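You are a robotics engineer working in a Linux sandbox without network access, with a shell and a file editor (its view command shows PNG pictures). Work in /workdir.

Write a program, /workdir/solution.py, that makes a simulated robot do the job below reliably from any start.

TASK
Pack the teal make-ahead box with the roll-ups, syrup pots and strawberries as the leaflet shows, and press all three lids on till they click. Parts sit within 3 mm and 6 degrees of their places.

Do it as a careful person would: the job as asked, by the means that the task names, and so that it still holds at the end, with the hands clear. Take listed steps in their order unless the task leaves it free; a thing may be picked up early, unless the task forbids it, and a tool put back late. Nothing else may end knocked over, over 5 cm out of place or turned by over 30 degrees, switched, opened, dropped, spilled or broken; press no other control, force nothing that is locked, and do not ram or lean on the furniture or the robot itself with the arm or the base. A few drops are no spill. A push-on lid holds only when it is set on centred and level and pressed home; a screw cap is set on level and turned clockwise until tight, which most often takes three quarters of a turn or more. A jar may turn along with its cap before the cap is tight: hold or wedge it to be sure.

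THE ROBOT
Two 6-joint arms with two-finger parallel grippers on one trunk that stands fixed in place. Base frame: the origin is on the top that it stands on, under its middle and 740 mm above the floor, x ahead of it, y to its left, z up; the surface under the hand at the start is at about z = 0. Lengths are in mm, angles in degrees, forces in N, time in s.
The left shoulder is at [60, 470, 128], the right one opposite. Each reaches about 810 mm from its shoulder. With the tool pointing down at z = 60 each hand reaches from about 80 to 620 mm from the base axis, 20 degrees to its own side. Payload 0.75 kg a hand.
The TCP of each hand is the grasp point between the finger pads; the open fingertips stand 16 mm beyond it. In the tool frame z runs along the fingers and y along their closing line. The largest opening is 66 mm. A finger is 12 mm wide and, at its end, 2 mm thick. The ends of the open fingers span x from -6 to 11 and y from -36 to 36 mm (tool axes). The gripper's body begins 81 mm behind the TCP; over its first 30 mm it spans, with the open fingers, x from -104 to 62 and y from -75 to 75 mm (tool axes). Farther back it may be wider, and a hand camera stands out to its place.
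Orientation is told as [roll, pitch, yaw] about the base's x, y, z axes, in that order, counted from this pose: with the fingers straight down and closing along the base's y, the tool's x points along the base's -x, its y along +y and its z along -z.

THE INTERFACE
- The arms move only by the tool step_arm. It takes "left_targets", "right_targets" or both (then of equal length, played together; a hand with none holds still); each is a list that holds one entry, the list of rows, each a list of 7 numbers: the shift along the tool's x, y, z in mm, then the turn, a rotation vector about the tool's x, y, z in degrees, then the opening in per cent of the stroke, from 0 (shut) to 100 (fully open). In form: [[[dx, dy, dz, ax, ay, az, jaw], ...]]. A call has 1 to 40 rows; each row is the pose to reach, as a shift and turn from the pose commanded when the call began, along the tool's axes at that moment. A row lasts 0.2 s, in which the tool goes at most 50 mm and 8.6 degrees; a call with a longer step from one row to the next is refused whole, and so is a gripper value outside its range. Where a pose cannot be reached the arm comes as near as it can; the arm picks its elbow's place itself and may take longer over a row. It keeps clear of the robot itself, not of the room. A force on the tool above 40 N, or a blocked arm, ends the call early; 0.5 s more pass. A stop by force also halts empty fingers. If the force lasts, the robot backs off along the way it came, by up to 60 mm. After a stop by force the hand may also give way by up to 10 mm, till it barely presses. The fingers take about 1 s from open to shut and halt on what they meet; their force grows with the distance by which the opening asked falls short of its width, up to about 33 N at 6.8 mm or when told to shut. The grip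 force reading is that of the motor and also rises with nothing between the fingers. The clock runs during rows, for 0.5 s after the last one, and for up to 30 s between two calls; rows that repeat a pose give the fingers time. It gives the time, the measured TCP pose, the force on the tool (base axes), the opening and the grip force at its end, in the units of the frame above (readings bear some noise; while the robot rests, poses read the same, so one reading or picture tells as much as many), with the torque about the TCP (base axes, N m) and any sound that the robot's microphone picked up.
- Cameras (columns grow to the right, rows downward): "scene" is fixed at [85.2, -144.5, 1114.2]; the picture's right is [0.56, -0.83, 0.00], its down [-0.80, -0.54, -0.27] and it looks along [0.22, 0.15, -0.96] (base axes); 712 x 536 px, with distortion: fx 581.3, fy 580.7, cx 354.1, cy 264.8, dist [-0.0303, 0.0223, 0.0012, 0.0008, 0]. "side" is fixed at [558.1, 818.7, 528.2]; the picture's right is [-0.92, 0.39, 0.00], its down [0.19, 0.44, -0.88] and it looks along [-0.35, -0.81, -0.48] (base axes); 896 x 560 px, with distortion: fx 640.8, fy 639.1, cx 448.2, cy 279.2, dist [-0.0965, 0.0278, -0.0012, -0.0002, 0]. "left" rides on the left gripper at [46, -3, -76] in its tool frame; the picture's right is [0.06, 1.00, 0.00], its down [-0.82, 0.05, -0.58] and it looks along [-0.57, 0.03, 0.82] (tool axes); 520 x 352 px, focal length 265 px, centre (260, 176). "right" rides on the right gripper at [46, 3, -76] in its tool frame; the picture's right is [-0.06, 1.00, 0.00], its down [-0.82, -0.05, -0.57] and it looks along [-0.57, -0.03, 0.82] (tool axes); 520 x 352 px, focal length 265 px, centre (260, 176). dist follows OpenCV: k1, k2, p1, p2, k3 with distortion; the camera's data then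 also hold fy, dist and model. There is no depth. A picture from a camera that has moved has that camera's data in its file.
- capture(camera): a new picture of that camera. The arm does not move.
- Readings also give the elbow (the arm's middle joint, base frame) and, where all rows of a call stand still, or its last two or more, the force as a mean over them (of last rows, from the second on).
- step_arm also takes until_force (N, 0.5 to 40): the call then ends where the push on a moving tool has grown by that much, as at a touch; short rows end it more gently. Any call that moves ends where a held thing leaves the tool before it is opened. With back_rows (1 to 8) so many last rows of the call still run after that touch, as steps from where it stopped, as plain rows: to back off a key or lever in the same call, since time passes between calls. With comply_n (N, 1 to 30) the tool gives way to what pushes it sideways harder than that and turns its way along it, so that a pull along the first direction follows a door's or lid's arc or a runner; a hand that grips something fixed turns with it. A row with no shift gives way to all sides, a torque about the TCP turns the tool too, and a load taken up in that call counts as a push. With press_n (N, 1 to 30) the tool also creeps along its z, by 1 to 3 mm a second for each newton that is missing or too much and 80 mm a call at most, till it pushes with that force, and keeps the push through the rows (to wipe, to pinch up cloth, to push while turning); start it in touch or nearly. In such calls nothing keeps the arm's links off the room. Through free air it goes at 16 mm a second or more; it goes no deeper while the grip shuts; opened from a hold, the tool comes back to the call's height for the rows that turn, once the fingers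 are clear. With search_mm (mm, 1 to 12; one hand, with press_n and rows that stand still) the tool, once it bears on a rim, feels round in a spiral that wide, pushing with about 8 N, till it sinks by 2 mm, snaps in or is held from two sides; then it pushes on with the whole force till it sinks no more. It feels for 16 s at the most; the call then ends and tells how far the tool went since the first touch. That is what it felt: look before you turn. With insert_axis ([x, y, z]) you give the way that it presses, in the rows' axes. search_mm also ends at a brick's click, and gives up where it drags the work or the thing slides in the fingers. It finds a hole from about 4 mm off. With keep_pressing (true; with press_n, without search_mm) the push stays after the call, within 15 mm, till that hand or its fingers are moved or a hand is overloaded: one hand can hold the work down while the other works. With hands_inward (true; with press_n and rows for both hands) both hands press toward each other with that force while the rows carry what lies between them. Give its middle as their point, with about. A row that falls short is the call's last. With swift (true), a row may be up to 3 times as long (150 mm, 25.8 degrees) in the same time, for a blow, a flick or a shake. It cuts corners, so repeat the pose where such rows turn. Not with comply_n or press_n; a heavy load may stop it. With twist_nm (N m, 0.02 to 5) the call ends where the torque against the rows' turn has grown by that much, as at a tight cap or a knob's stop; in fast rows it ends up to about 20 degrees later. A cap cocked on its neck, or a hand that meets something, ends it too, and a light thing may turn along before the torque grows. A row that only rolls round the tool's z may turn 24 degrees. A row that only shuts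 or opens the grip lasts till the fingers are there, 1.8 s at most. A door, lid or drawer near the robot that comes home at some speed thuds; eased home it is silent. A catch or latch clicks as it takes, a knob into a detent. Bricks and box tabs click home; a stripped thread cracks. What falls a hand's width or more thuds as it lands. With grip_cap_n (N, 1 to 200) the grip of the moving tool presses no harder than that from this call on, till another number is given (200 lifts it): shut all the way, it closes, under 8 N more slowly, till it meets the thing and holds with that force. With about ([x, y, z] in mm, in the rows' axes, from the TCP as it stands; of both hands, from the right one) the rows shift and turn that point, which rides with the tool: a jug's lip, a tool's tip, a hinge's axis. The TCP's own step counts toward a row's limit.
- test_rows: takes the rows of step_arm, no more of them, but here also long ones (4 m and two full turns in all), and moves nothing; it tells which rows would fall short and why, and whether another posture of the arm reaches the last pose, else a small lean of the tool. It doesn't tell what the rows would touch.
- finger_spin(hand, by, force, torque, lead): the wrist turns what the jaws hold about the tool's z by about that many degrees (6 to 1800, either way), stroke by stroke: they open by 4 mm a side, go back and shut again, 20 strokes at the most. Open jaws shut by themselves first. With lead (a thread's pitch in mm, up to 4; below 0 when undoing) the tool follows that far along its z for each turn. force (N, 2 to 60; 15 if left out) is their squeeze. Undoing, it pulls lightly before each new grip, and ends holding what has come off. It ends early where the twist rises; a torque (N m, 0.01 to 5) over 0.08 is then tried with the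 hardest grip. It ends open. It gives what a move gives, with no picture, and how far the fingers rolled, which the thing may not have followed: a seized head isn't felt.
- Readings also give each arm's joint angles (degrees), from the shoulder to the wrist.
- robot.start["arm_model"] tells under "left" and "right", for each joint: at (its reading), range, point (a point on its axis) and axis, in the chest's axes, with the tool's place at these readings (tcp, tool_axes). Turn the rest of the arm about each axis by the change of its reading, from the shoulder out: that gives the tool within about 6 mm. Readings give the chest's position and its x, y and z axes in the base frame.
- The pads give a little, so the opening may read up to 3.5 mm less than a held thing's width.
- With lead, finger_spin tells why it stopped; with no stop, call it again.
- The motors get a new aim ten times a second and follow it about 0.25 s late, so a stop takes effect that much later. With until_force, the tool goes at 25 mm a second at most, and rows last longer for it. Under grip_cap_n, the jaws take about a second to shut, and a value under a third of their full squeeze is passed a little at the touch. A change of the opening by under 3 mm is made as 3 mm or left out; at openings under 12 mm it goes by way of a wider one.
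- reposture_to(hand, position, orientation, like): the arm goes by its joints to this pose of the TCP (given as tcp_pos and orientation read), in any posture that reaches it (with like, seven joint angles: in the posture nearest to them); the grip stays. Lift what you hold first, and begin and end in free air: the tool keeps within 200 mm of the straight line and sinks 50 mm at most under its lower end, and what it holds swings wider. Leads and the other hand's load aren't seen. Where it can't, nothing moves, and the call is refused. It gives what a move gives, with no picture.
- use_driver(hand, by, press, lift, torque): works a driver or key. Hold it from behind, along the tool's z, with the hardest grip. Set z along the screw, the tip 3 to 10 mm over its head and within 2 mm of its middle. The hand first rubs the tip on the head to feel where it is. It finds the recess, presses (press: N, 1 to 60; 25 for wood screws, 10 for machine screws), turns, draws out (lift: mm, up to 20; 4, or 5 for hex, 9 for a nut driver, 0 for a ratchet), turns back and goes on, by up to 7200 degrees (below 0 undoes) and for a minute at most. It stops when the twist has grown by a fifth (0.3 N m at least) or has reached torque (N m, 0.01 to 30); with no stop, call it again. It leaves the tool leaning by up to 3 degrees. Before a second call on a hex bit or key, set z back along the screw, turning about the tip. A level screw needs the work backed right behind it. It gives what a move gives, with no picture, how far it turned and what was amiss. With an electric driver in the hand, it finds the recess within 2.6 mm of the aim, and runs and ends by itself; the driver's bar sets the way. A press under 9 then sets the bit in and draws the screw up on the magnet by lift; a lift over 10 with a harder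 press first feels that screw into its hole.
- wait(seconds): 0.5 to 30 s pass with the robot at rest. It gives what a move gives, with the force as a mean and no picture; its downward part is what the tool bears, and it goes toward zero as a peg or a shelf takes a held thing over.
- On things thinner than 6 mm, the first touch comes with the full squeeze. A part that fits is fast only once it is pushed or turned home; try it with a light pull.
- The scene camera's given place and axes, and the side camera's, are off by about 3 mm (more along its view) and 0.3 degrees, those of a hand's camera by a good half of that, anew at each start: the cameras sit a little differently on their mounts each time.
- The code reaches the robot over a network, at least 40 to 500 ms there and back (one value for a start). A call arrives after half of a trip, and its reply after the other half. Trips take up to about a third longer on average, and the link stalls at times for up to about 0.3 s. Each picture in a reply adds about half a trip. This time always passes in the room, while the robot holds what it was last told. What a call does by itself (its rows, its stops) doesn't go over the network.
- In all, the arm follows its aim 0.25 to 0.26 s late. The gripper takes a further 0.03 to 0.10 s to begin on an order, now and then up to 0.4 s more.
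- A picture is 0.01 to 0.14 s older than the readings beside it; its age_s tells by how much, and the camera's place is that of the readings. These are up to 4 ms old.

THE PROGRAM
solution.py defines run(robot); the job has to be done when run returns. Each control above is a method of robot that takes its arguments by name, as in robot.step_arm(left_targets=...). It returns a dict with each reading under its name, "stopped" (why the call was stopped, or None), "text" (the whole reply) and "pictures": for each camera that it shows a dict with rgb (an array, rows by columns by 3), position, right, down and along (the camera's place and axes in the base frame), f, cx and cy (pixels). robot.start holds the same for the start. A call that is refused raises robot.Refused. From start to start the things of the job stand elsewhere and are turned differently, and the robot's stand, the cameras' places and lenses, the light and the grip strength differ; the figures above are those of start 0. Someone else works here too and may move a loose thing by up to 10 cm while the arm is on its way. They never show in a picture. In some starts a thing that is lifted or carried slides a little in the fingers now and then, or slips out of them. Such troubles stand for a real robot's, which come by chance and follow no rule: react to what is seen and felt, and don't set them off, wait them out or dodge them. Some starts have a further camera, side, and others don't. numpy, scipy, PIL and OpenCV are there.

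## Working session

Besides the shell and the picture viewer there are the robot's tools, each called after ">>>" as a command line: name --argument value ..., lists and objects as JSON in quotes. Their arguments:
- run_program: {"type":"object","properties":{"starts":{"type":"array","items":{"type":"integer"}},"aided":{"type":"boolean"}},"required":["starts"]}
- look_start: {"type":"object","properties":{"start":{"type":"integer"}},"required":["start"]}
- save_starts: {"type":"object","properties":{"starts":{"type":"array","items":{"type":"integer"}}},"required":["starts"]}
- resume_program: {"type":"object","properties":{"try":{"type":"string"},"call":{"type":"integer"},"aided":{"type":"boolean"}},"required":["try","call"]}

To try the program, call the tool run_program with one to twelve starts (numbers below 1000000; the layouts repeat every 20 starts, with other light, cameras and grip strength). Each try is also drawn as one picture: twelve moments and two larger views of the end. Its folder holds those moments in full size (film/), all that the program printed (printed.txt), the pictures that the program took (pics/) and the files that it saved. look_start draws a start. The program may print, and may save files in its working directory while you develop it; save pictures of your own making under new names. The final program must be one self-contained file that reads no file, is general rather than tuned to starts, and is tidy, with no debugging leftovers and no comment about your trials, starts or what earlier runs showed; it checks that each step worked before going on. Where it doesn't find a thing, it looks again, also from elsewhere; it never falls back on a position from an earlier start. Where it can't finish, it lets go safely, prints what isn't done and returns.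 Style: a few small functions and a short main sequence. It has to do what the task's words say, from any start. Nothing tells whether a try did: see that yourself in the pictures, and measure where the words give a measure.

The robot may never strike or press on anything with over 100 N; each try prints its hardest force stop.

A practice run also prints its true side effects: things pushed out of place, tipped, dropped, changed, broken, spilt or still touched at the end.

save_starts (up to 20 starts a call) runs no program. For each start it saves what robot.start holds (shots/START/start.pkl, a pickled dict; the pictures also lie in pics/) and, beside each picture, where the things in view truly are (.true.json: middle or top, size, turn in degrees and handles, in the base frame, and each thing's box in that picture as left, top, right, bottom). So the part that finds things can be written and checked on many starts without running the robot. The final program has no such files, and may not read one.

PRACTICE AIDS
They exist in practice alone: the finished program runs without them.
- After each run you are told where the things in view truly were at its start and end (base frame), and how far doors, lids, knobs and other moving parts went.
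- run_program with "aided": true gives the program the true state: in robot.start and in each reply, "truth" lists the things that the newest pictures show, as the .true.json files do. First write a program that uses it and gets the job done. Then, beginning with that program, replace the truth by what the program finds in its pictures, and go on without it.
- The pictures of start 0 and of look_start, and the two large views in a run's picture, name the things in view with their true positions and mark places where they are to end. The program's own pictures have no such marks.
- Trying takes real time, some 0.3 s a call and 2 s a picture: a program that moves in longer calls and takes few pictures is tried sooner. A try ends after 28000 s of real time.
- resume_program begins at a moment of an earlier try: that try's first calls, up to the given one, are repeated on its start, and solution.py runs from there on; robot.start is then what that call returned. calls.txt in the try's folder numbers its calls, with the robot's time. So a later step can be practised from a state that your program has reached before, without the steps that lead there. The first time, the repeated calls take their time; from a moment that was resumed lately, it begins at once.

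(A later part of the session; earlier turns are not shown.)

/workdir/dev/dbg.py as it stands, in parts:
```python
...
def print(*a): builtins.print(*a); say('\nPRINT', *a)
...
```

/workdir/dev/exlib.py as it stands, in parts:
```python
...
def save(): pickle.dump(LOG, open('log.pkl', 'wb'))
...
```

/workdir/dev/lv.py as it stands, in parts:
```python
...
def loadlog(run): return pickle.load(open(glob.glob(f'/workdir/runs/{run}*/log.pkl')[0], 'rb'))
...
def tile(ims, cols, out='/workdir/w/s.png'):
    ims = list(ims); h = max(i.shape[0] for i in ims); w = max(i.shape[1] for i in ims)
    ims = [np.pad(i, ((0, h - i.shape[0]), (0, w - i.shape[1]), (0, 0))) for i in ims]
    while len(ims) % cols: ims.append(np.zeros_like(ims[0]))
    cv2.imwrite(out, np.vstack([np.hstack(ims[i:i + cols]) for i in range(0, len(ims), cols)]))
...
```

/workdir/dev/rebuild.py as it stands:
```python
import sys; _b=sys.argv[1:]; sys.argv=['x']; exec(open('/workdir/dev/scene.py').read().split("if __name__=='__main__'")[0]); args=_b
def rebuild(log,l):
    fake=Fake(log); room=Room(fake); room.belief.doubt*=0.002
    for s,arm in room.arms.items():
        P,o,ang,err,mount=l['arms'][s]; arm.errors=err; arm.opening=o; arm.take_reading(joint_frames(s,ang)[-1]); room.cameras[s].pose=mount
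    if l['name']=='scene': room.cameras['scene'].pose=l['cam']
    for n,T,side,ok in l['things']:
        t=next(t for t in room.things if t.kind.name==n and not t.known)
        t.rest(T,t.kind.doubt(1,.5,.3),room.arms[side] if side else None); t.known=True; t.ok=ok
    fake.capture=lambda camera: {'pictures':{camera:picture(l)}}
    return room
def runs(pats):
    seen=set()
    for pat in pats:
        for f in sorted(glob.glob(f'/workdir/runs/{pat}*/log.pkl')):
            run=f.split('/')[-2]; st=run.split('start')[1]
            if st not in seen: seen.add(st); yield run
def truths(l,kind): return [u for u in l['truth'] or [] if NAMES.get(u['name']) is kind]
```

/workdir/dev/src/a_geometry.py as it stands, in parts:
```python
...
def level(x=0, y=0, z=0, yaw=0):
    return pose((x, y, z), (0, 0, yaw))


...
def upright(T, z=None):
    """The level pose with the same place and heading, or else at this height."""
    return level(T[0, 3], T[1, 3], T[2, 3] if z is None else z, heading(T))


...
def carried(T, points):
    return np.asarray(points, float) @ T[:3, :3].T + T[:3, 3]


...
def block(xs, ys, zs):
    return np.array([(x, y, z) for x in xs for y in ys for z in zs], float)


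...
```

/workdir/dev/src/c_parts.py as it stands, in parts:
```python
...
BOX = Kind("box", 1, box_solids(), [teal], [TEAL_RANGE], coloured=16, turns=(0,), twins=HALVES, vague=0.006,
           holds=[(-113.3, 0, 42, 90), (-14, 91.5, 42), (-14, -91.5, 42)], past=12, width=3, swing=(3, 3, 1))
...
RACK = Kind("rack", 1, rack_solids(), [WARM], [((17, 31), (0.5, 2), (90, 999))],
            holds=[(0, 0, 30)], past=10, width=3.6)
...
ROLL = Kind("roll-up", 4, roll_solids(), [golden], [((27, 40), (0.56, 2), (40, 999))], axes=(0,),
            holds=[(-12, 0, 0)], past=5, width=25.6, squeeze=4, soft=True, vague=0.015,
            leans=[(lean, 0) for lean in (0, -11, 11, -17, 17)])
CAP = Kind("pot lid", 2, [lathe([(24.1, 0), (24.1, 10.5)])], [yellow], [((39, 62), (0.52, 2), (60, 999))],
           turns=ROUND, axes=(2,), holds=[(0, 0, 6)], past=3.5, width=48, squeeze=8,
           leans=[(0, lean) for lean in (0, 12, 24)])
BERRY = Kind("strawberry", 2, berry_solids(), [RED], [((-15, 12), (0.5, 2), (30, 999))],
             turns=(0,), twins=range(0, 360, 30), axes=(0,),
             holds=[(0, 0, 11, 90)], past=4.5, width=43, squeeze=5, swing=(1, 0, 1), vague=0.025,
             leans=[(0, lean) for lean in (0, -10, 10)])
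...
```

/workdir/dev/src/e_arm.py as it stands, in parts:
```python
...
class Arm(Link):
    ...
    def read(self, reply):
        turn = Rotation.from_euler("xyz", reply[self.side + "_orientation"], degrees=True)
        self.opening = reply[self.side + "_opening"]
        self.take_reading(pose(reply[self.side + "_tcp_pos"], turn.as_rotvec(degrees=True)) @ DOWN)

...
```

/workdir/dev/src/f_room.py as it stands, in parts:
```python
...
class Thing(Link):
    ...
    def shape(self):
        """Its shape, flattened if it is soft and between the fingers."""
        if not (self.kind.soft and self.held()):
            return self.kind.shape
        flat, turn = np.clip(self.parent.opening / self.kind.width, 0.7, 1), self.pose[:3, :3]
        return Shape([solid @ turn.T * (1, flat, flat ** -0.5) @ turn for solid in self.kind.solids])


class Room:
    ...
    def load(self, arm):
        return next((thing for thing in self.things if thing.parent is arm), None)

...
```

View /workdir/w/s.png

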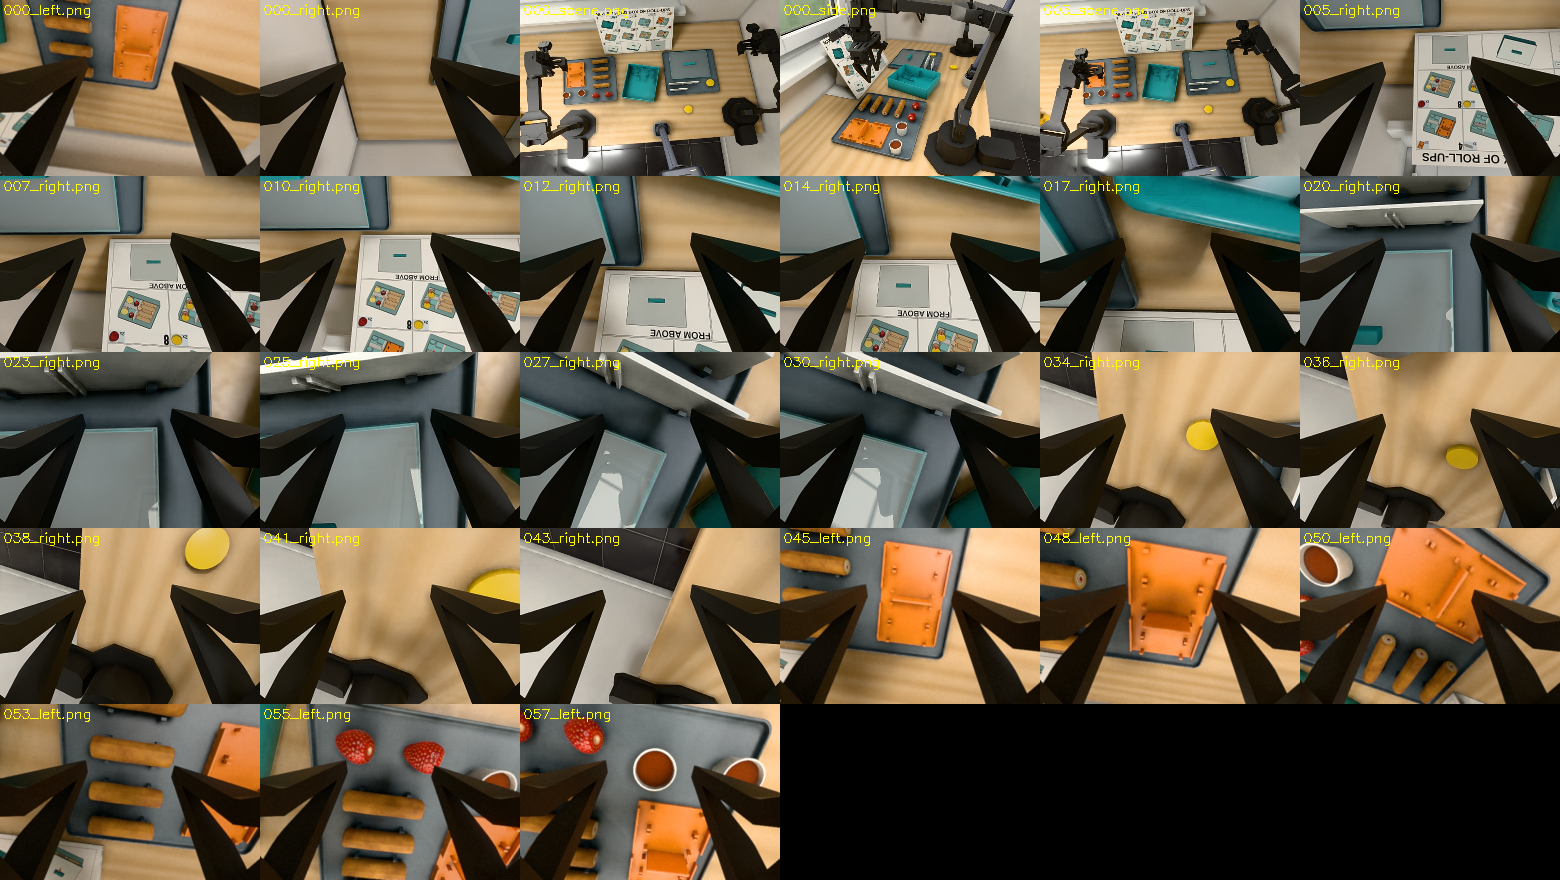

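```bash
cd /workdir && python3 - <<'EOF'
import json,glob,numpy as np
out=[]
for f in sorted(glob.glob('/workdir/runs/0[01]*/pics/*_[lr]*t.json')):
    j=json.load(open(f)); 
    j=j.get('camera',j)
    p=np.array(j['position']); a=np.array(j['along'])
    if a[0]<=0.05: continue
    # leaflet plane through (630,y,133), leaning back
    n=np.array([-265,0,193.]); n/=np.linalg.norm(n); t=((np.array([630,0,133])-p)@n)/(a@n); q=p+t*a
    if 0<t<330 and 0<q[2]<265 and abs(q[1]-50)<260: out.append((round(t),f.split('runs/')[1],q.round()))
for o in sorted(out,key=lambda o:o[0])[:30]: print(o)
EOF
```

```text
(140, '006_start12/pics/225_left.json', array([599., 130.,  90.]))
(142, '005_start12/pics/294_right.json', array([ 604., -169.,   97.]))
(145, '005_start12/pics/296_right.json', array([ 595., -145.,   86.]))
(149, '006_start12/pics/212_right.json', array([ 607., -170.,  101.]))
(157, '006_start12/pics/223_left.json', array([613., 138., 109.]))
(158, '006_start12/pics/214_right.json', array([607., -89., 101.]))
(160, '006_start12/pics/216_right.json', array([608., -54., 102.]))
(160, '006_start12/pics/227_left.json', array([603.,  55.,  96.]))
(161, '006_start12/pics/209_right.json', array([ 612., -178.,  109.]))
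(161, '006_start12/pics/231_left.json', array([644., 118., 152.]))
(164, '006_start12/pics/218_right.json', array([ 648., -137.,  157.]))
(164, '006_start12/pics/229_left.json', array([603.,  33.,  95.]))
(175, '005_start12/pics/292_right.json', array([ 600., -169.,   91.]))
(188, '004_start7/pics/051_right.json', array([585., -12.,  72.]))
(202, '004_start7/pics/010_left.json', array([581.,  98.,  65.]))
(203, '004_start7/pics/006_left.json', array([641., 202., 148.]))
(216, '004_start7/pics/015_left.json', array([593., -27.,  82.]))
(220, '004_start7/pics/008_left.json', array([633.,  79., 138.]))
(223, '004_start7/pics/049_right.json', array([633.,  -3., 138.]))
(235, '003_start7/pics/014_right.json', array([543., -16.,  13.]))
(235, '004_start7/pics/046_right.json', array([620., -77., 119.]))
(244, '004_start7/pics/013_left.json', array([629., -34., 131.]))
(255, '003_start7/pics/007_right.json', array([566., -73.,  45.]))
(257, '004_start7/pics/003_left.json', array([631., 185., 134.]))
(278, '003_start7/pics/010_right.json', array([582., -42.,  67.]))
(321, '003_start7/pics/005_right.json', array([620., -74., 120.]))
```

```bash
cd /workdir && python3 - <<'EOF'
import cv2,glob,numpy as np
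fs=['006_start12/pics/%s.png'%n for n in ('209_right','212_right','214_right','216_right','218_right','223_left','225_left','227_left','229_left','231_left')]+['005_start12/pics/%s.png'%n for n in ('294_right','296_right')]
ims=[cv2.imread('runs/'+f)[::-1,::-1].copy() for f in fs]
for i,(im,f) in enumerate(zip(ims,fs)): cv2.putText(im,f.split('/')[-1],(3,14),0,.45,(0,255,255),1)
while len(ims)%3: ims.append(ims[0]*0)
cv2.imwrite('/workdir/w/s.png',np.vstack([np.hstack(ims[i:i+3]) for i in range(0,len(ims),3)]))
EOF
```

```text
(no output)
```

View /workdir/w/s.png

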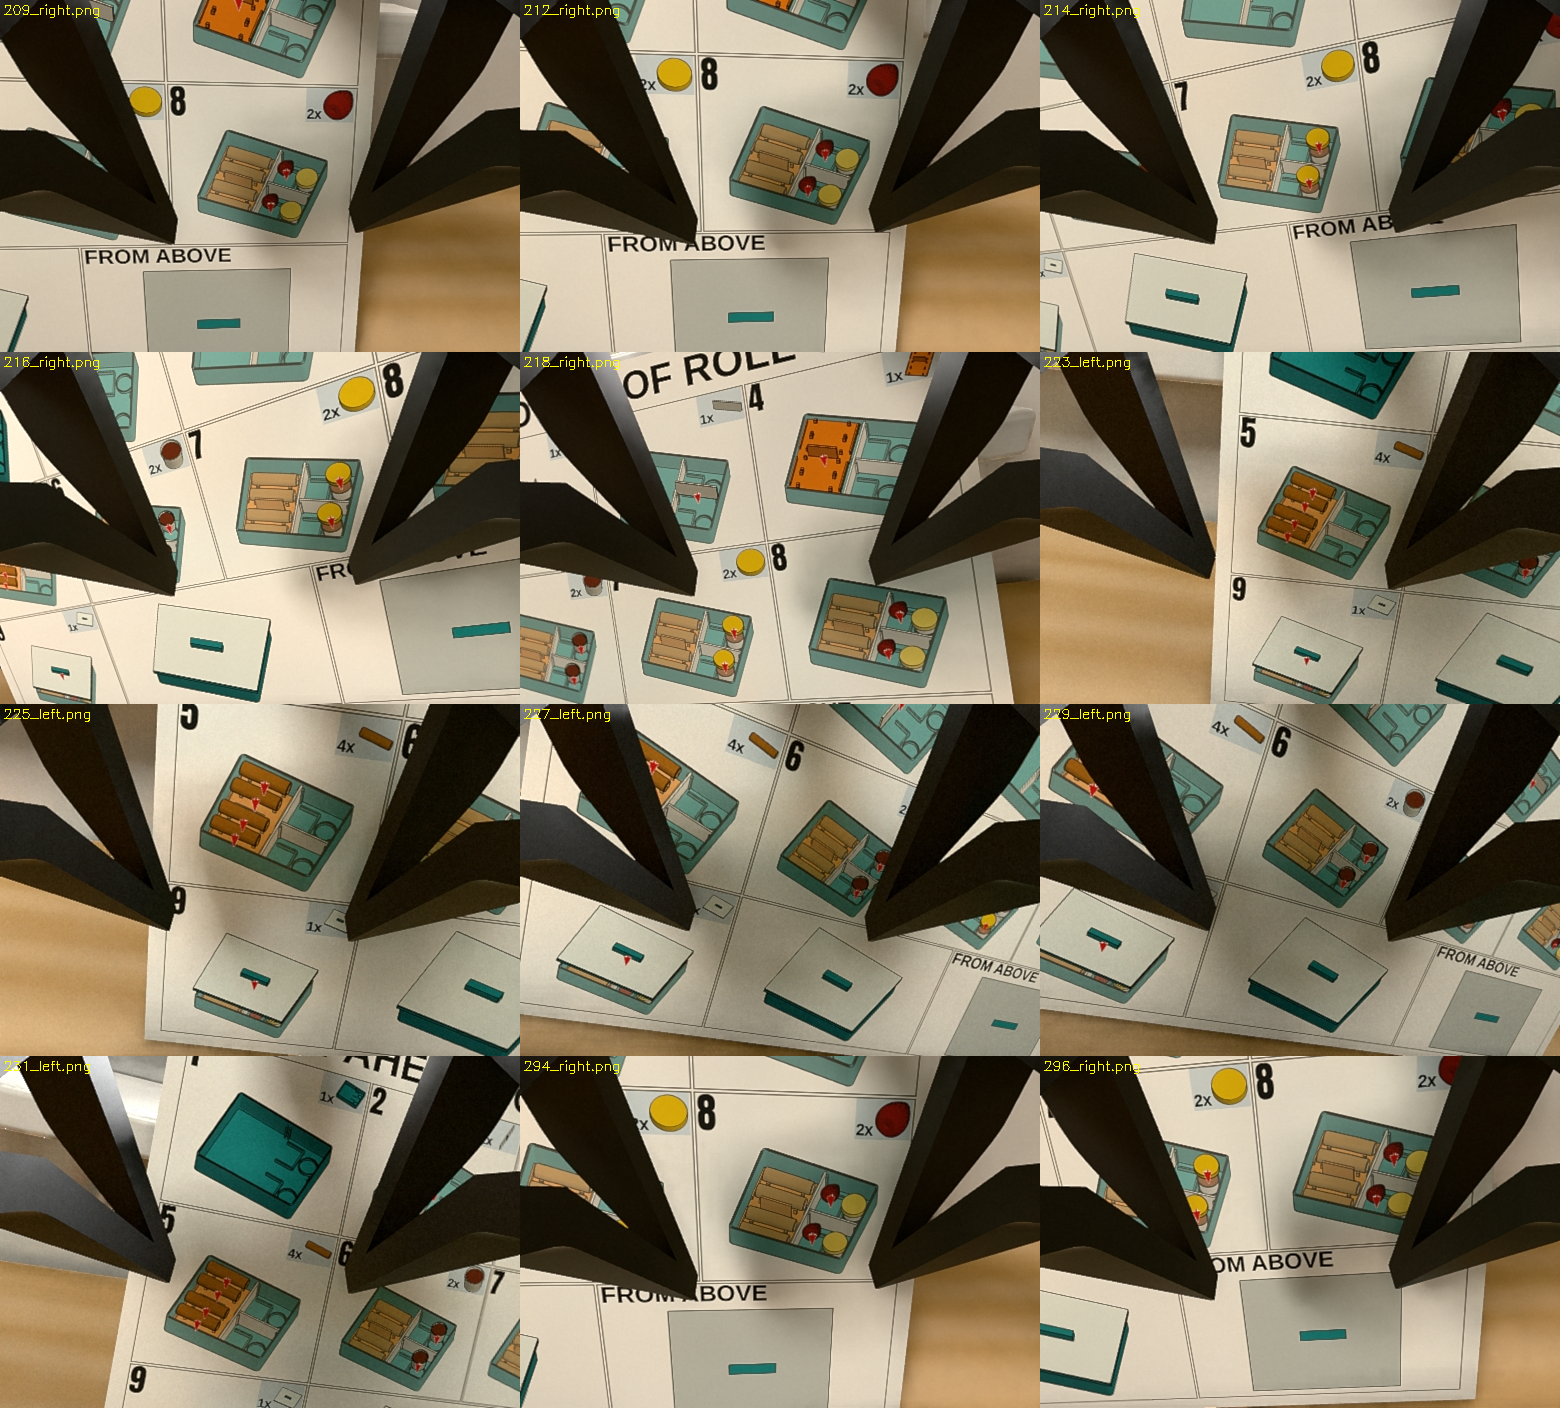

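```bash
cd /workdir && cat > dev/leaf.py <<'EOF'
import sys; a=sys.argv[1:]; sys.argv=['x']; exec(open('/workdir/dev/lv.py').read().split("if __name__")[0])
from scipy.optimize import least_squares
def load(f): return cv2.imread('/workdir/runs/'+f)[::-1,::-1].copy()
S=4; O=(135,115)
def topix(p): return np.c_[(p[:,0]+O[0])*S,(O[1]-p[:,1])*S]
C=np.array([(-115,93),(115,93),(115,-93),(-115,-93.)])
P={8:[('005_start12/pics/294_right.png',[(242,90),(361,104),(342,196),(208,176)]),
      ('006_start12/pics/212_right.png',[(241,104),(352,125),(330,212),(208,183)]),
      ('006_start12/pics/209_right.png',[(226,129),(329,148),(304,228),(197,197)]),
      ('006_start12/pics/218_right.png',[(304,224),(423,239),(424,332),(288,305)])],
   7:[('006_start12/pics/214_right.png',[(190,114),(297,121),(299,207),(178,198)]),
      ('006_start12/pics/216_right.png',[(242,105),(361,106),(363,188),(236,180)])],
   4:[('006_start12/pics/218_right.png',[(281,62),(398,70),(400,153),(265,139)])],
   5:[('006_start12/pics/225_left.png',[(241,50),(356,101),(320,178),(198,124)])]}
def rect(f,q):
    H=cv2.getPerspectiveTransform(np.float32(q),np.float32(topix(C)))
    return cv2.warpPerspective(load(f),H,(270*S,250*S),flags=cv2.INTER_LANCZOS4)
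if __name__=='__main__':
    tile([cv2.resize(rect(*x),None,fx=.45,fy=.45) for k in P for x in P[k]],4)
EOF
python3 dev/leaf.py
```

```text
(no output)
```

View /workdir/w/s.png

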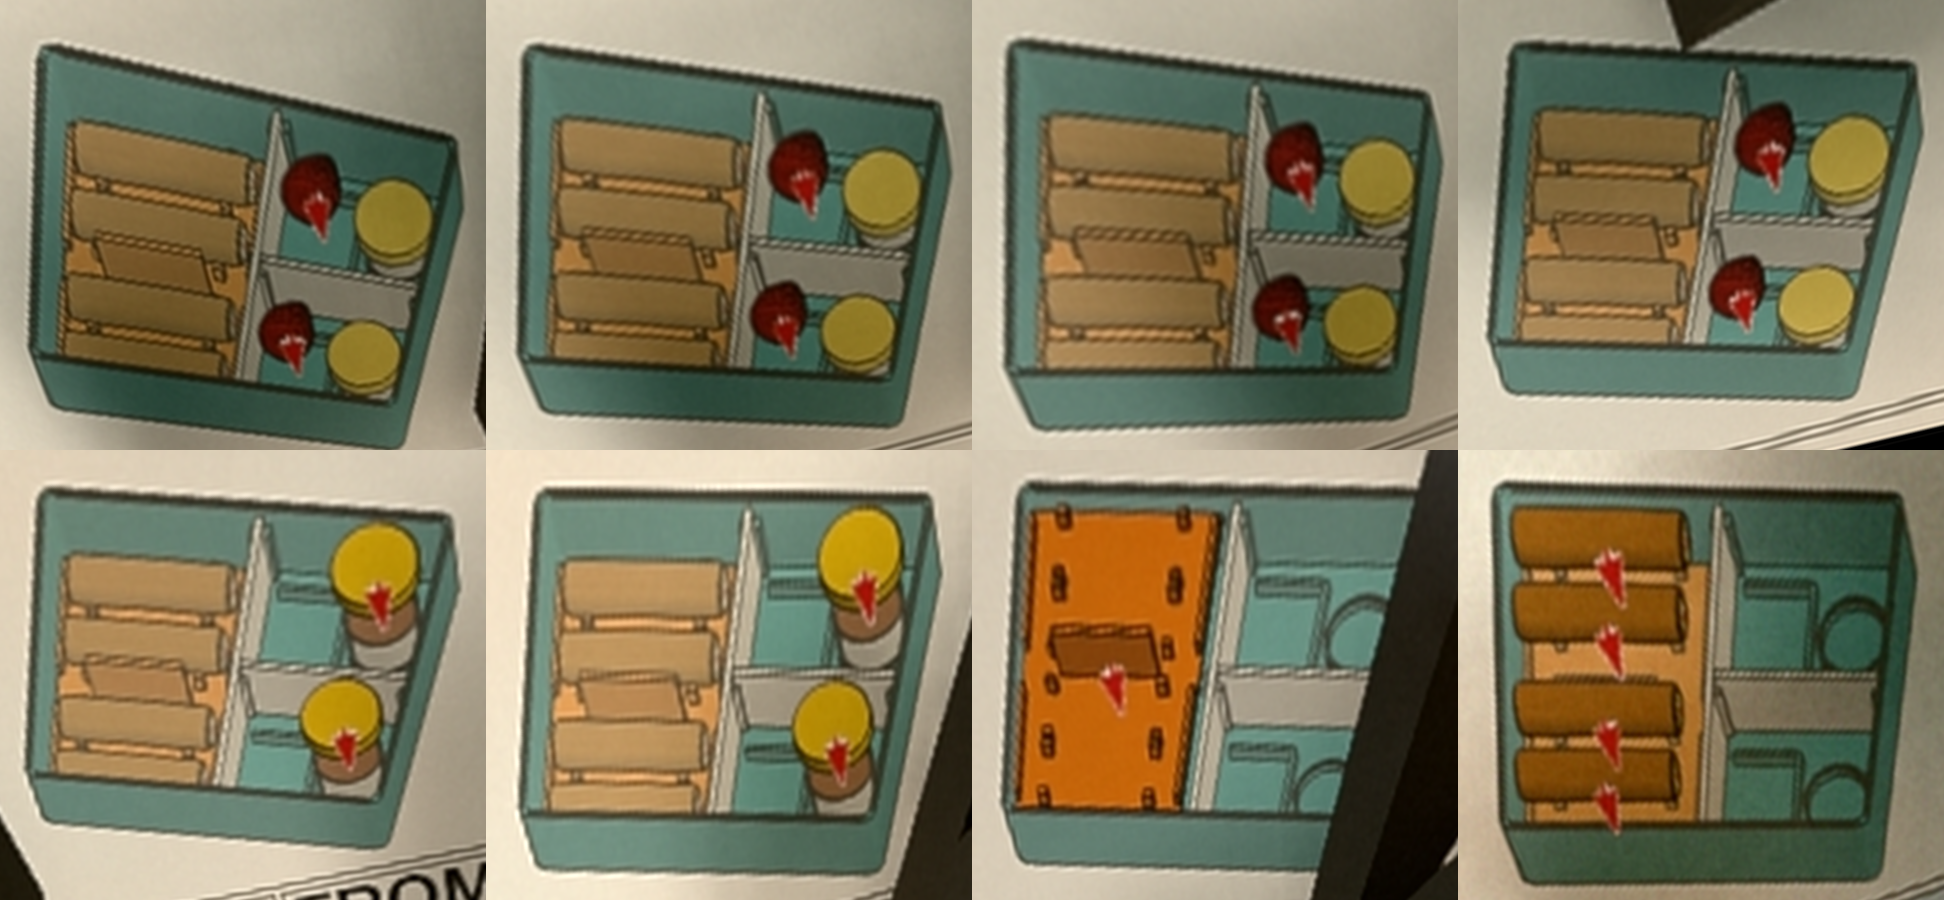

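```bash
cd /workdir && cat > dev/leaf2.py <<'EOF'
exec(open('/workdir/dev/leaf.py').read().split("if __name__")[0])
def stack(items):
    ref=rect(*items[0]); out=[]
    g=lambda im: (lambda x: x-cv2.GaussianBlur(x,(0,0),25))(np.log(im.astype(np.float32).mean(2)+30))
    mask=np.zeros(ref.shape[:2],np.uint8); mask[120:930,90:1000]=1
    for it in items:
        im=rect(*it); H=np.eye(3,dtype=np.float32)
        for s in (24,12,6,2):
            _,H=cv2.findTransformECC(cv2.GaussianBlur(g(ref),(0,0),s),cv2.GaussianBlur(g(im),(0,0),s),H,cv2.MOTION_HOMOGRAPHY,(3,200,1e-6),mask,1)
        print(_); w=cv2.warpPerspective(im,H,ref.shape[1::-1],flags=cv2.INTER_LINEAR|cv2.WARP_INVERSE_MAP).astype(np.float32)
        out.append(w/w[150:900,100:1000].mean((0,1)))
    return np.mean(out,0)*ref[150:900,100:1000].mean((0,1))
im=stack([P[8][3]]+P[8][:3]); np.save('/workdir/w/leaf8.npy',im)
cv2.imwrite('/workdir/w/s.png',np.clip(im*1.3,0,255))
EOF
python3 dev/leaf2.py
```

```text
Traceback (most recent call last):
  File "/workdir/dev/leaf2.py", line 1, in <module>
    exec(open('/workdir/dev/leaf.py').read().split("if __name__")[0])
    ~~~~^^^^^^^^^^^^^^^^^^^^^^^^^^^^^^^^^^^^^^^^^^^^^^^^^^^^^^^^^^^^^
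  File "<string>", line 1
    import sys; a=sys.argv[1:]; sys.argv=['x']; exec(open('/workdir/dev/lv.py').read().split("
                                                                                             ^
SyntaxError: unterminated string literal (detected at line 1)
```

View /workdir/w/s.png

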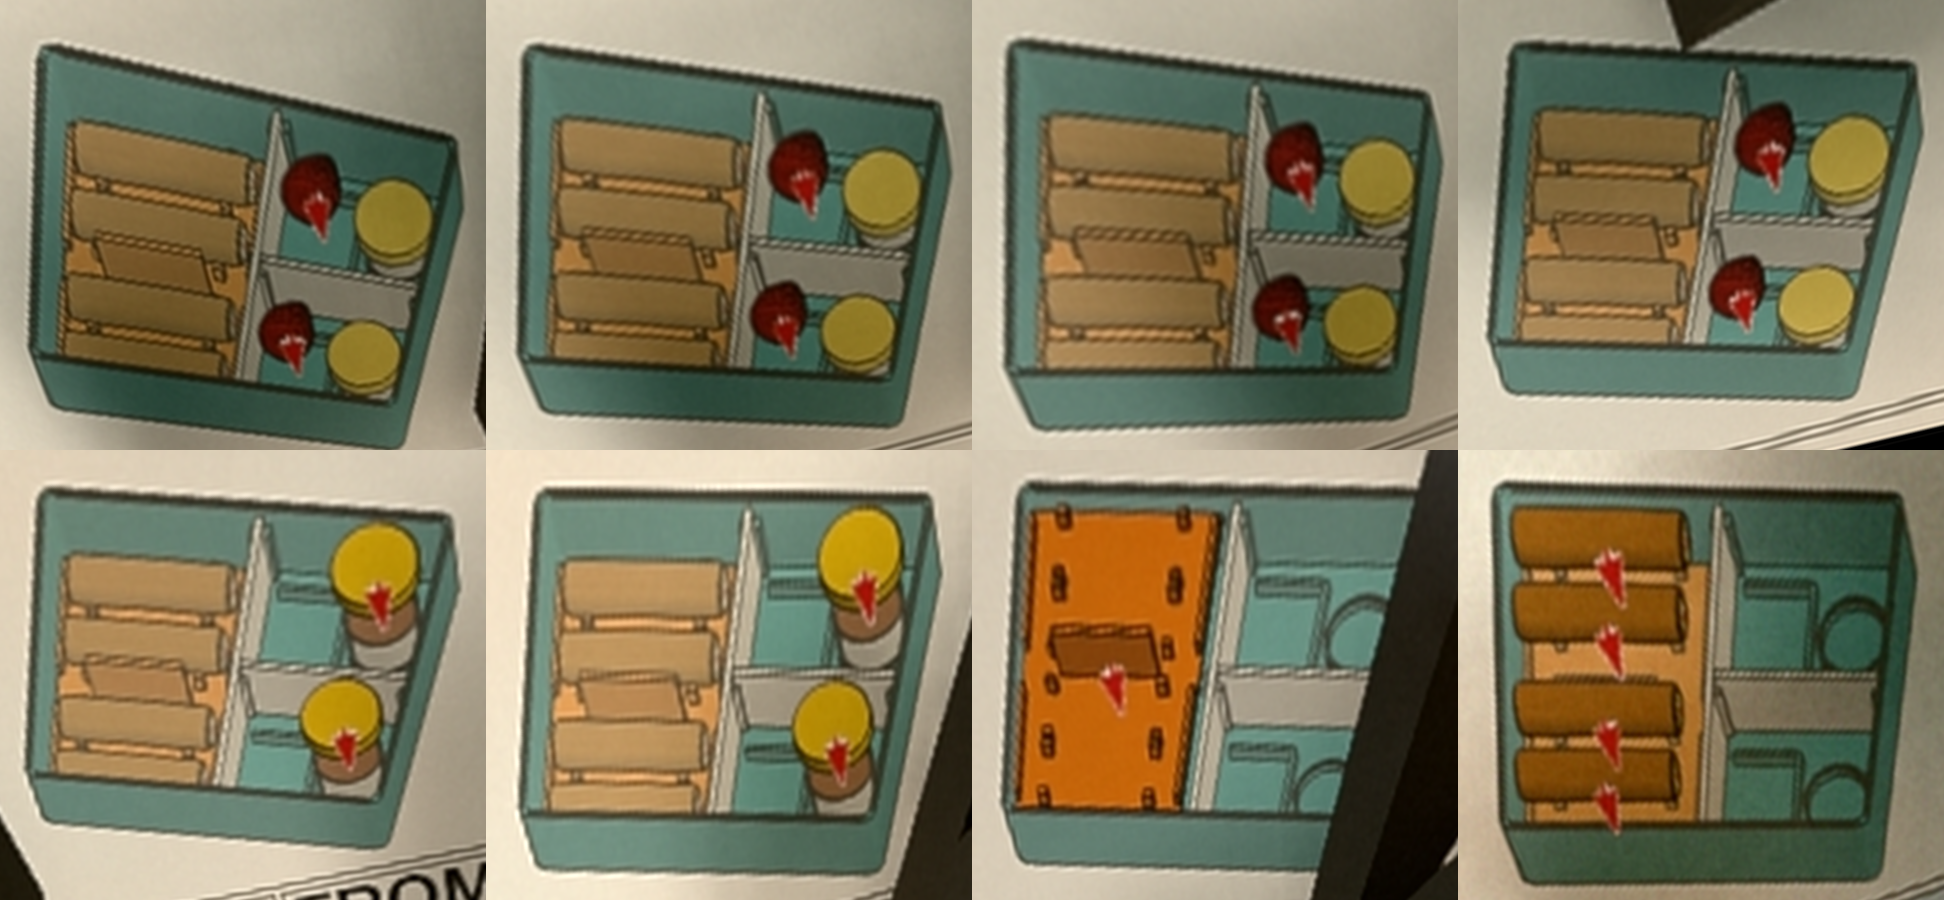

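```bash
cd /workdir && sed -i '1s/.*/exec(open("\/workdir\/dev\/leaf.py").read().rsplit("if __name__",1)[0])/' dev/leaf2.py && python3 dev/leaf2.py
```

```text
1.0000000127737516Traceback (most recent call last):
  File "/workdir/dev/leaf2.py", line 13, in <module>
    im=stack([P[8][3]]+P[8][:3]); np.save('/workdir/w/leaf8.npy',im)
  File "/workdir/dev/leaf2.py", line 9, in stack
    _,H=cv2.findTransformECC(cv2.GaussianBlur(g(ref),(0,0),s),cv2.GaussianBlur(g(im),(0,0),s),H,cv2.MOTION_HOMOGRAPHY,(3,200,1e-6),mask,1)
        ~~~~~~~~~~~~~~~~~~~~^^^^^^^^^^^^^^^^^^^^^^^^^^^^^^^^^^^^^^^^^^^^^^^^^^^^^^^^^^^^^^^^^^^^^^^^^^^^^^^^^^^^^^^^^^^^^^^^^^^^^^^^^^^^^^
cv2.error: OpenCV(4.12.0) /io/opencv/modules/video/src/ecc.cpp:589: error: (-7:Iterations do not converge) The algorithm stopped before its convergence. The correlation is going to be minimized. Images may be uncorrelated or non-overlapped in function 'findTransformECC'
```

```bash
cd /workdir && cat > dev/leaf2.py <<'EOF'
exec(open("/workdir/dev/leaf.py").read().rsplit("if __name__",1)[0])
from scipy.optimize import minimize
items=P[8]+P[7]+P[5]
pts=[[(42,45),(456,138),(392,404),(32,349),(56,410),(402,449),(463,198)],
[(42,45),(454,103),(407,380),(33,353),(61,411),(416,426),(465,165)],
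[(40,41),(456,91),(423,370),(35,367),(62,428),(434,415),(470,150)],
[(56,45),(456,62),(391,351),(30,340),(48,392),(398,398),(464,125)],
[(44,38),(450,63),(379,352),(28,321),(50,369),(387,398),(459,120)],
[(54,41),(444,44),(385,370),(34,362),(54,419),(395,425),(455,100)],
[(38,33),(442,44),(411,376),(42,375),(66,433),(421,429),(457,110)]]
W=np.array([(-113,91,56),(113,91,56),(113,-91,56),(-113,-91,56),(-112,-90,1),(112,-90,1),(113,90,1.)])
def rect2(f,q,p):
    H=cv2.getPerspectiveTransform(np.float32(q),np.float32(topix(C)))
    H2=cv2.getPerspectiveTransform(np.float32(p[:4])/.45,np.float32(topix(W[:4])))
    return cv2.warpPerspective(load(f),H2@H,(270*S,260*S),flags=cv2.INTER_LANCZOS4)
R=[rect2(*it,p) for it,p in zip(items,pts)]
g=lambda im: (lambda x: x-cv2.GaussianBlur(x,(0,0),25))(np.log(im.astype(np.float32).mean(2)+30))
ref=R[0]; out=[]
mask=np.zeros(ref.shape[:2],np.uint8); mask[60:980,60:1040]=1
for k,im in enumerate(R[:6]):
    m=mask.copy()
    if k>3: m[100:800,620:1000]=0
    H=np.eye(3,dtype=np.float32)
    for s in (8,4,2):
        c,H=cv2.findTransformECC(cv2.GaussianBlur(g(ref),(0,0),s),cv2.GaussianBlur(g(im),(0,0),s),H,cv2.MOTION_HOMOGRAPHY,(3,200,1e-6),m,1)
    print(c); w=cv2.warpPerspective(im,H,ref.shape[1::-1],flags=cv2.INTER_LINEAR|cv2.WARP_INVERSE_MAP).astype(np.float32)
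    out.append(w/w[150:900,100:600].mean((0,1))*ref[150:900,100:600].mean((0,1)))
np.save('/workdir/w/leaf8.npy',np.array(out))
cv2.imwrite('/workdir/w/s.png',np.clip(np.mean(out[:4],0)*1.7,0,255))
EOF
python3 dev/leaf2.py
```

```text
1.0000000300081466
0.9667492027416092
0.9586444964487939
0.9555914112228083
0.9436001253313653
0.9483992722764341[ WARN:0@11.937] global loadsave.cpp:1063 imwrite_ Unsupported depth image for selected encoder is fallbacked to CV_8U.
```

View /workdir/w/s.png

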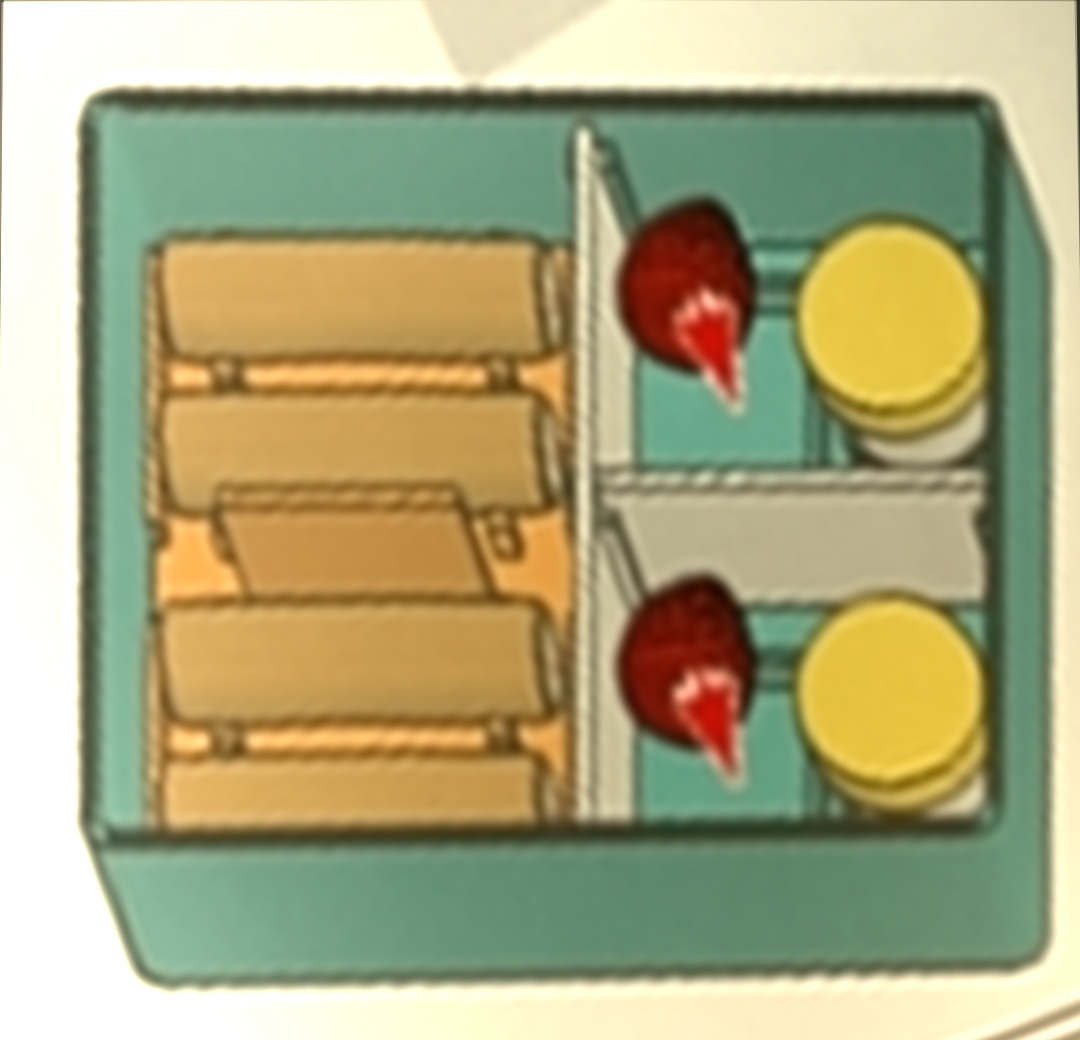

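```bash
cd /workdir && cat > dev/leaf3.py <<'EOF'
exec(open("/workdir/dev/leaf.py").read().rsplit("if __name__",1)[0])
from scipy.optimize import minimize
im=np.load('/workdir/w/leaf8.npy')[:4].mean(0)
def proj(p,k=(541+2,466-3,.93,2.65)): return np.c_[k[0]+3.99*p[:,0]+k[2]*(56-p[:,2]),k[1]-4*p[:,1]+k[3]*(56-p[:,2])]
def hull(p): q=proj(p); return q[ConvexHull(q).vertices]
red=(im[...,2]>1.6*im[...,1])&(im[...,1]<60)
red=cv2.GaussianBlur(np.clip((70-im[...,1])/40,0,1).astype(np.float32),(0,0),1)
out=np.clip(im*1.7,0,255).astype(np.uint8).copy()
def draw(p,c): cv2.polylines(out,[np.int32(hull(p)*8)],True,c,1,cv2.LINE_AA,3)
for y in (47,-47):
    draw(carried(level(36.8,y,36,90),BERRY.solids[0]),(255,255,0))
    draw(carried(level(83.5,y,31),CAP.solids[0]),(255,0,0))
for y in (64.15,-64.15,26.1,-26.1): draw(carried(level(-54,y,24.5),ROLL.solids[0]),(255,0,0))
draw(carried(level(-54,0,4),RACK.solids[1]),(255,0,255))
draw(block((7,11),(-88.5,88.5),(49.9,50)),(255,0,255)); draw(block((11.5,111.5),(-2,2),(49.9,50)),(255,0,255))
draw(np.vstack(BOX.solids[:16]),(0,0,255))
cv2.imwrite('/workdir/w/s.png',cv2.resize(out,None,fx=1.3,fy=1.3,interpolation=cv2.INTER_CUBIC))
EOF
python3 dev/leaf3.py
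```

```text
(no output)
```

View /workdir/w/s.png

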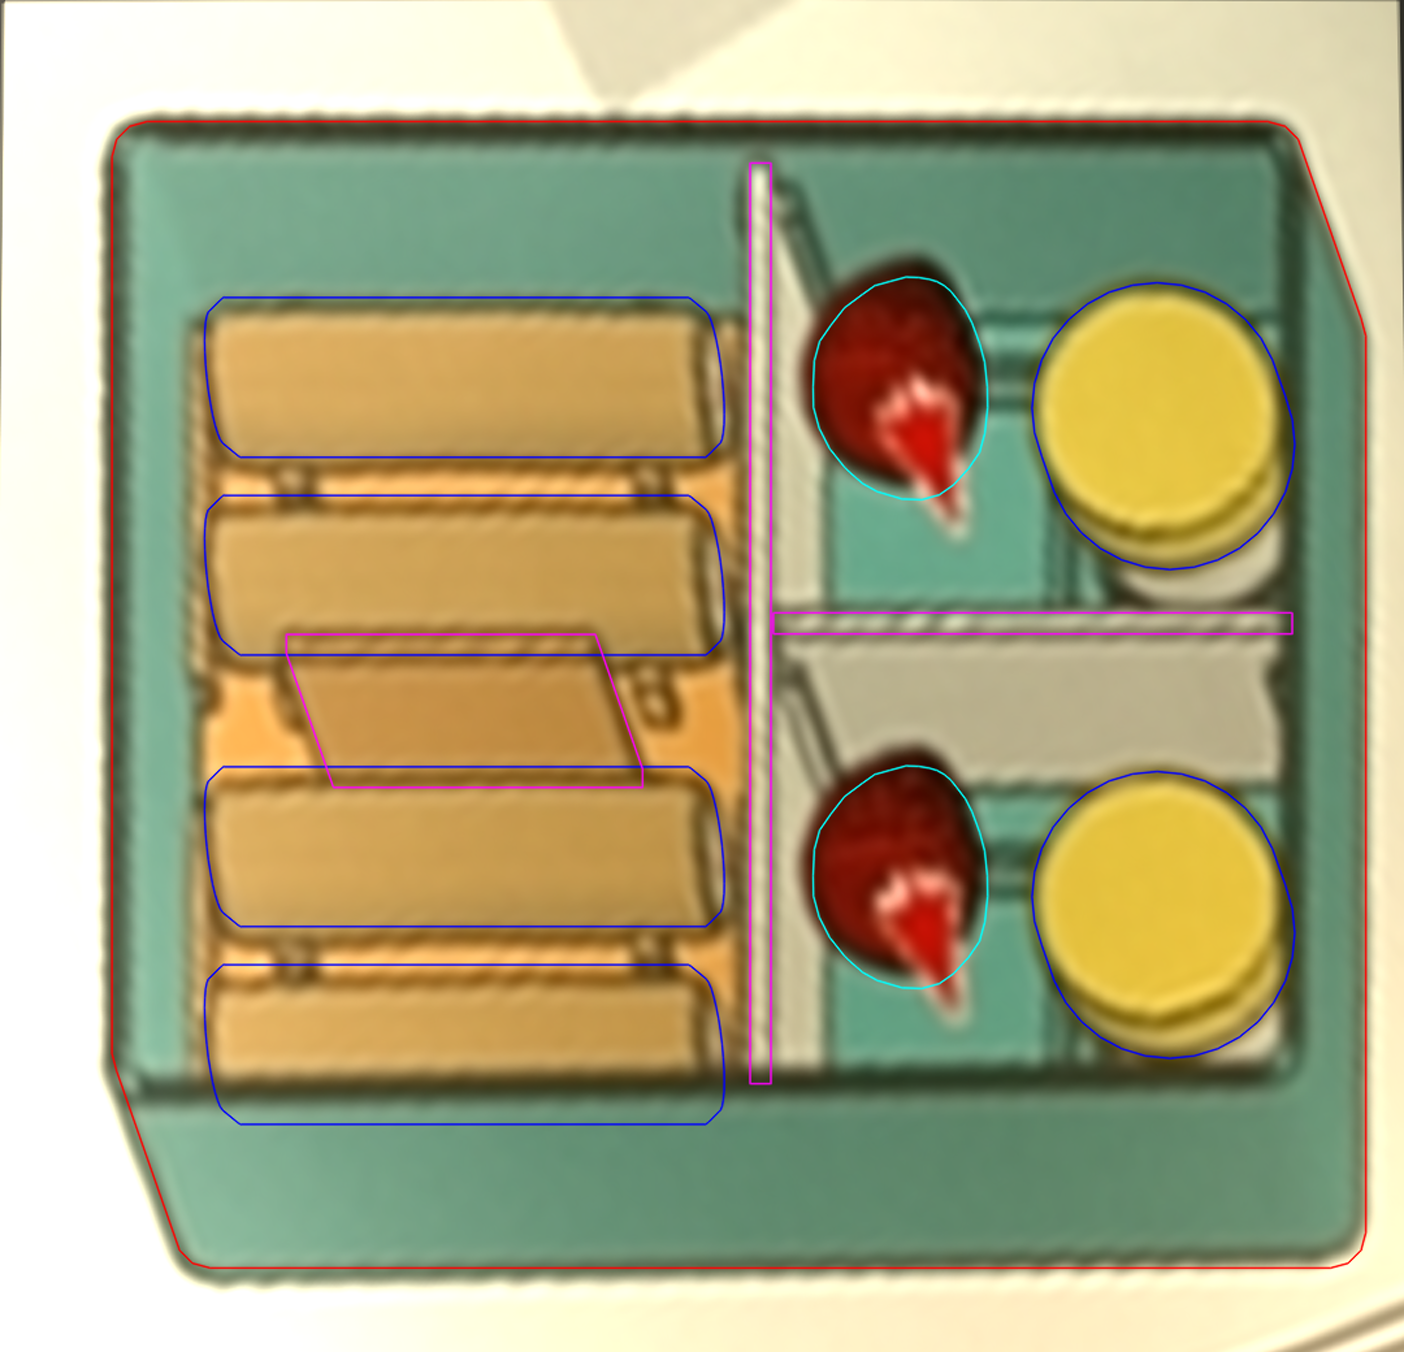

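```bash
cd /workdir && cat > dev/release.py <<'EOF'
"""believed and true places in the box at the last held look and the first free looks"""
exec(open('/workdir/dev/rebuild.py').read())
np.set_printoptions(precision=2,suppress=True,linewidth=200)
E={}
for pat in args:
  for f in sorted(glob.glob(f'/workdir/runs/{pat}*/log.pkl')):
    run=f.split('/')[-2]; log=loadlog(run); L=[l for l in log if l['kind']=='look' and l['name']!='scene']
    def rel(l,n,near=None):
        b=truths(l,BOX); Bb=[t[1] for t in l['things'] if t[0]=='box']
        if not b or not Bb: return
        B=inv(level(*b[0]['centre'],b[0]['yaw'])); Bb=inv(upright(Bb[0]))
        c=[t for t in l['things'] if t[0]==n and (t[2] if near is None else not t[2] and norm((Bb@t[1])[:2,3]-near)<8)]
        if not c: return
        p=(Bb@c[0][1])[:3,3]; u=[carried(B,u['centre']) for u in truths(l,KIND[n])]
        if not u: return
        q=min(u,key=lambda q:norm(q[:2]-p[:2]))
        return np.r_[p[:2],q[:2]] if norm(q[:2]-p[:2])<5 else None
    for i,l in enumerate(L[:-4]):
        for t in l['things']:
            if t[2] and t[0]!='box' and not any(s[0]==t[0] and s[2] for s in L[i+1]['things']):
                r=rel(l,t[0])
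                if r is None: continue
                s=rel(L[i+2],t[0],r[:2])
                if s is None: continue
                E.setdefault((t[0],t[2]),[]).append(np.r_[r,s])
for k,v in sorted(E.items()):
    v=np.array(v); sd=lambda x:1.48*np.median(abs(x-np.median(x,0)),0); m=lambda x: np.mean(np.clip(x,np.median(x,0)-2,np.median(x,0)+2),0)
    print('%-14s %-5s n%3d'%(*k,len(v)),'held x bel %.2f true %.2f'%(m(v[:,0]),m(v[:,2])),'free x bel %.2f true %.2f'%(m(v[:,4]),m(v[:,6])),'| held bel-true',m(v[:,:2]-v[:,2:4]),sd(v[:,:2]-v[:,2:4]),'true move',m(v[:,6:]-v[:,2:4]),sd(v[:,6:]-v[:,2:4]),'free bel-true',m(v[:,4:6]-v[:,6:]),sd(v[:,4:6]-v[:,6:]))
EOF
export OMP_NUM_THREADS=1 OPENBLAS_NUM_THREADS=1; python3 dev/release.py 027 028 029 030
```

```text
box lid        right n  1 held x bel 329.56 true 329.81 free x bel 329.29 true 329.82 | held bel-true [-0.25  1.62] [0. 0.] true move [0.02 1.  ] [0. 0.] free bel-true [-0.54  2.37] [0. 0.]
long divider   right n 35 held x bel 8.75 true 8.23 free x bel 8.40 true 7.95 | held bel-true [0.52 0.32] [0.64 0.57] true move [-0.28  0.21] [0.07 1.48] free bel-true [0.46 0.24] [0.57 0.56]
pot lid        right n 64 held x bel 82.79 true 82.40 free x bel 82.85 true 82.43 | held bel-true [0.37 0.06] [0.6  0.66] true move [0.03 0.05] [0. 0.] free bel-true [0.41 0.07] [0.63 0.74]
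rack           left  n 62 held x bel -54.32 true -54.66 free x bel -54.60 true -54.60 | held bel-true [0.33 0.19] [0.94 0.61] true move [ 0.01 -0.18] [0. 0.] free bel-true [0.01 0.31] [0.71 0.39]
roll-up        left  n154 held x bel -54.77 true -54.51 free x bel -54.43 true -54.30 | held bel-true [-0.18  0.6 ] [0.69 0.48] true move [ 0.14 -0.53] [0.03 0.66] free bel-true [-0.08  0.59] [0.85 0.85]
short divider  right n 35 held x bel 60.99 true 60.49 free x bel 61.22 true 60.21 | held bel-true [ 0.5  -0.03] [0.36 0.75] true move [-0.29 -0.11] [0.03 0.  ] free bel-true [0.99 0.28] [0.45 0.88]
strawberry     left  n 63 held x bel 36.49 true 36.19 free x bel 36.86 true 36.85 | held bel-true [ 0.32 -0.05] [0.67 0.54] true move [ 0.65 -0.05] [1.21 1.48] free bel-true [ 0.06 -0.47] [0.62 0.45]
strawberry     right n  3 held x bel 36.25 true 35.18 free x bel 36.25 true 35.18 | held bel-true [1.24 0.72] [0.19 1.23] true move [ 0.01 -0.33] [0. 0.] free bel-true [1.26 0.64] [0.04 0.94]
syrup pot      left  n 65 held x bel 82.99 true 82.31 free x bel 82.99 true 82.46 | held bel-true [0.66 0.11] [0.56 0.52] true move [ 0.14 -0.06] [0. 0.] free bel-true [0.5  0.08] [0.6  0.79]
```

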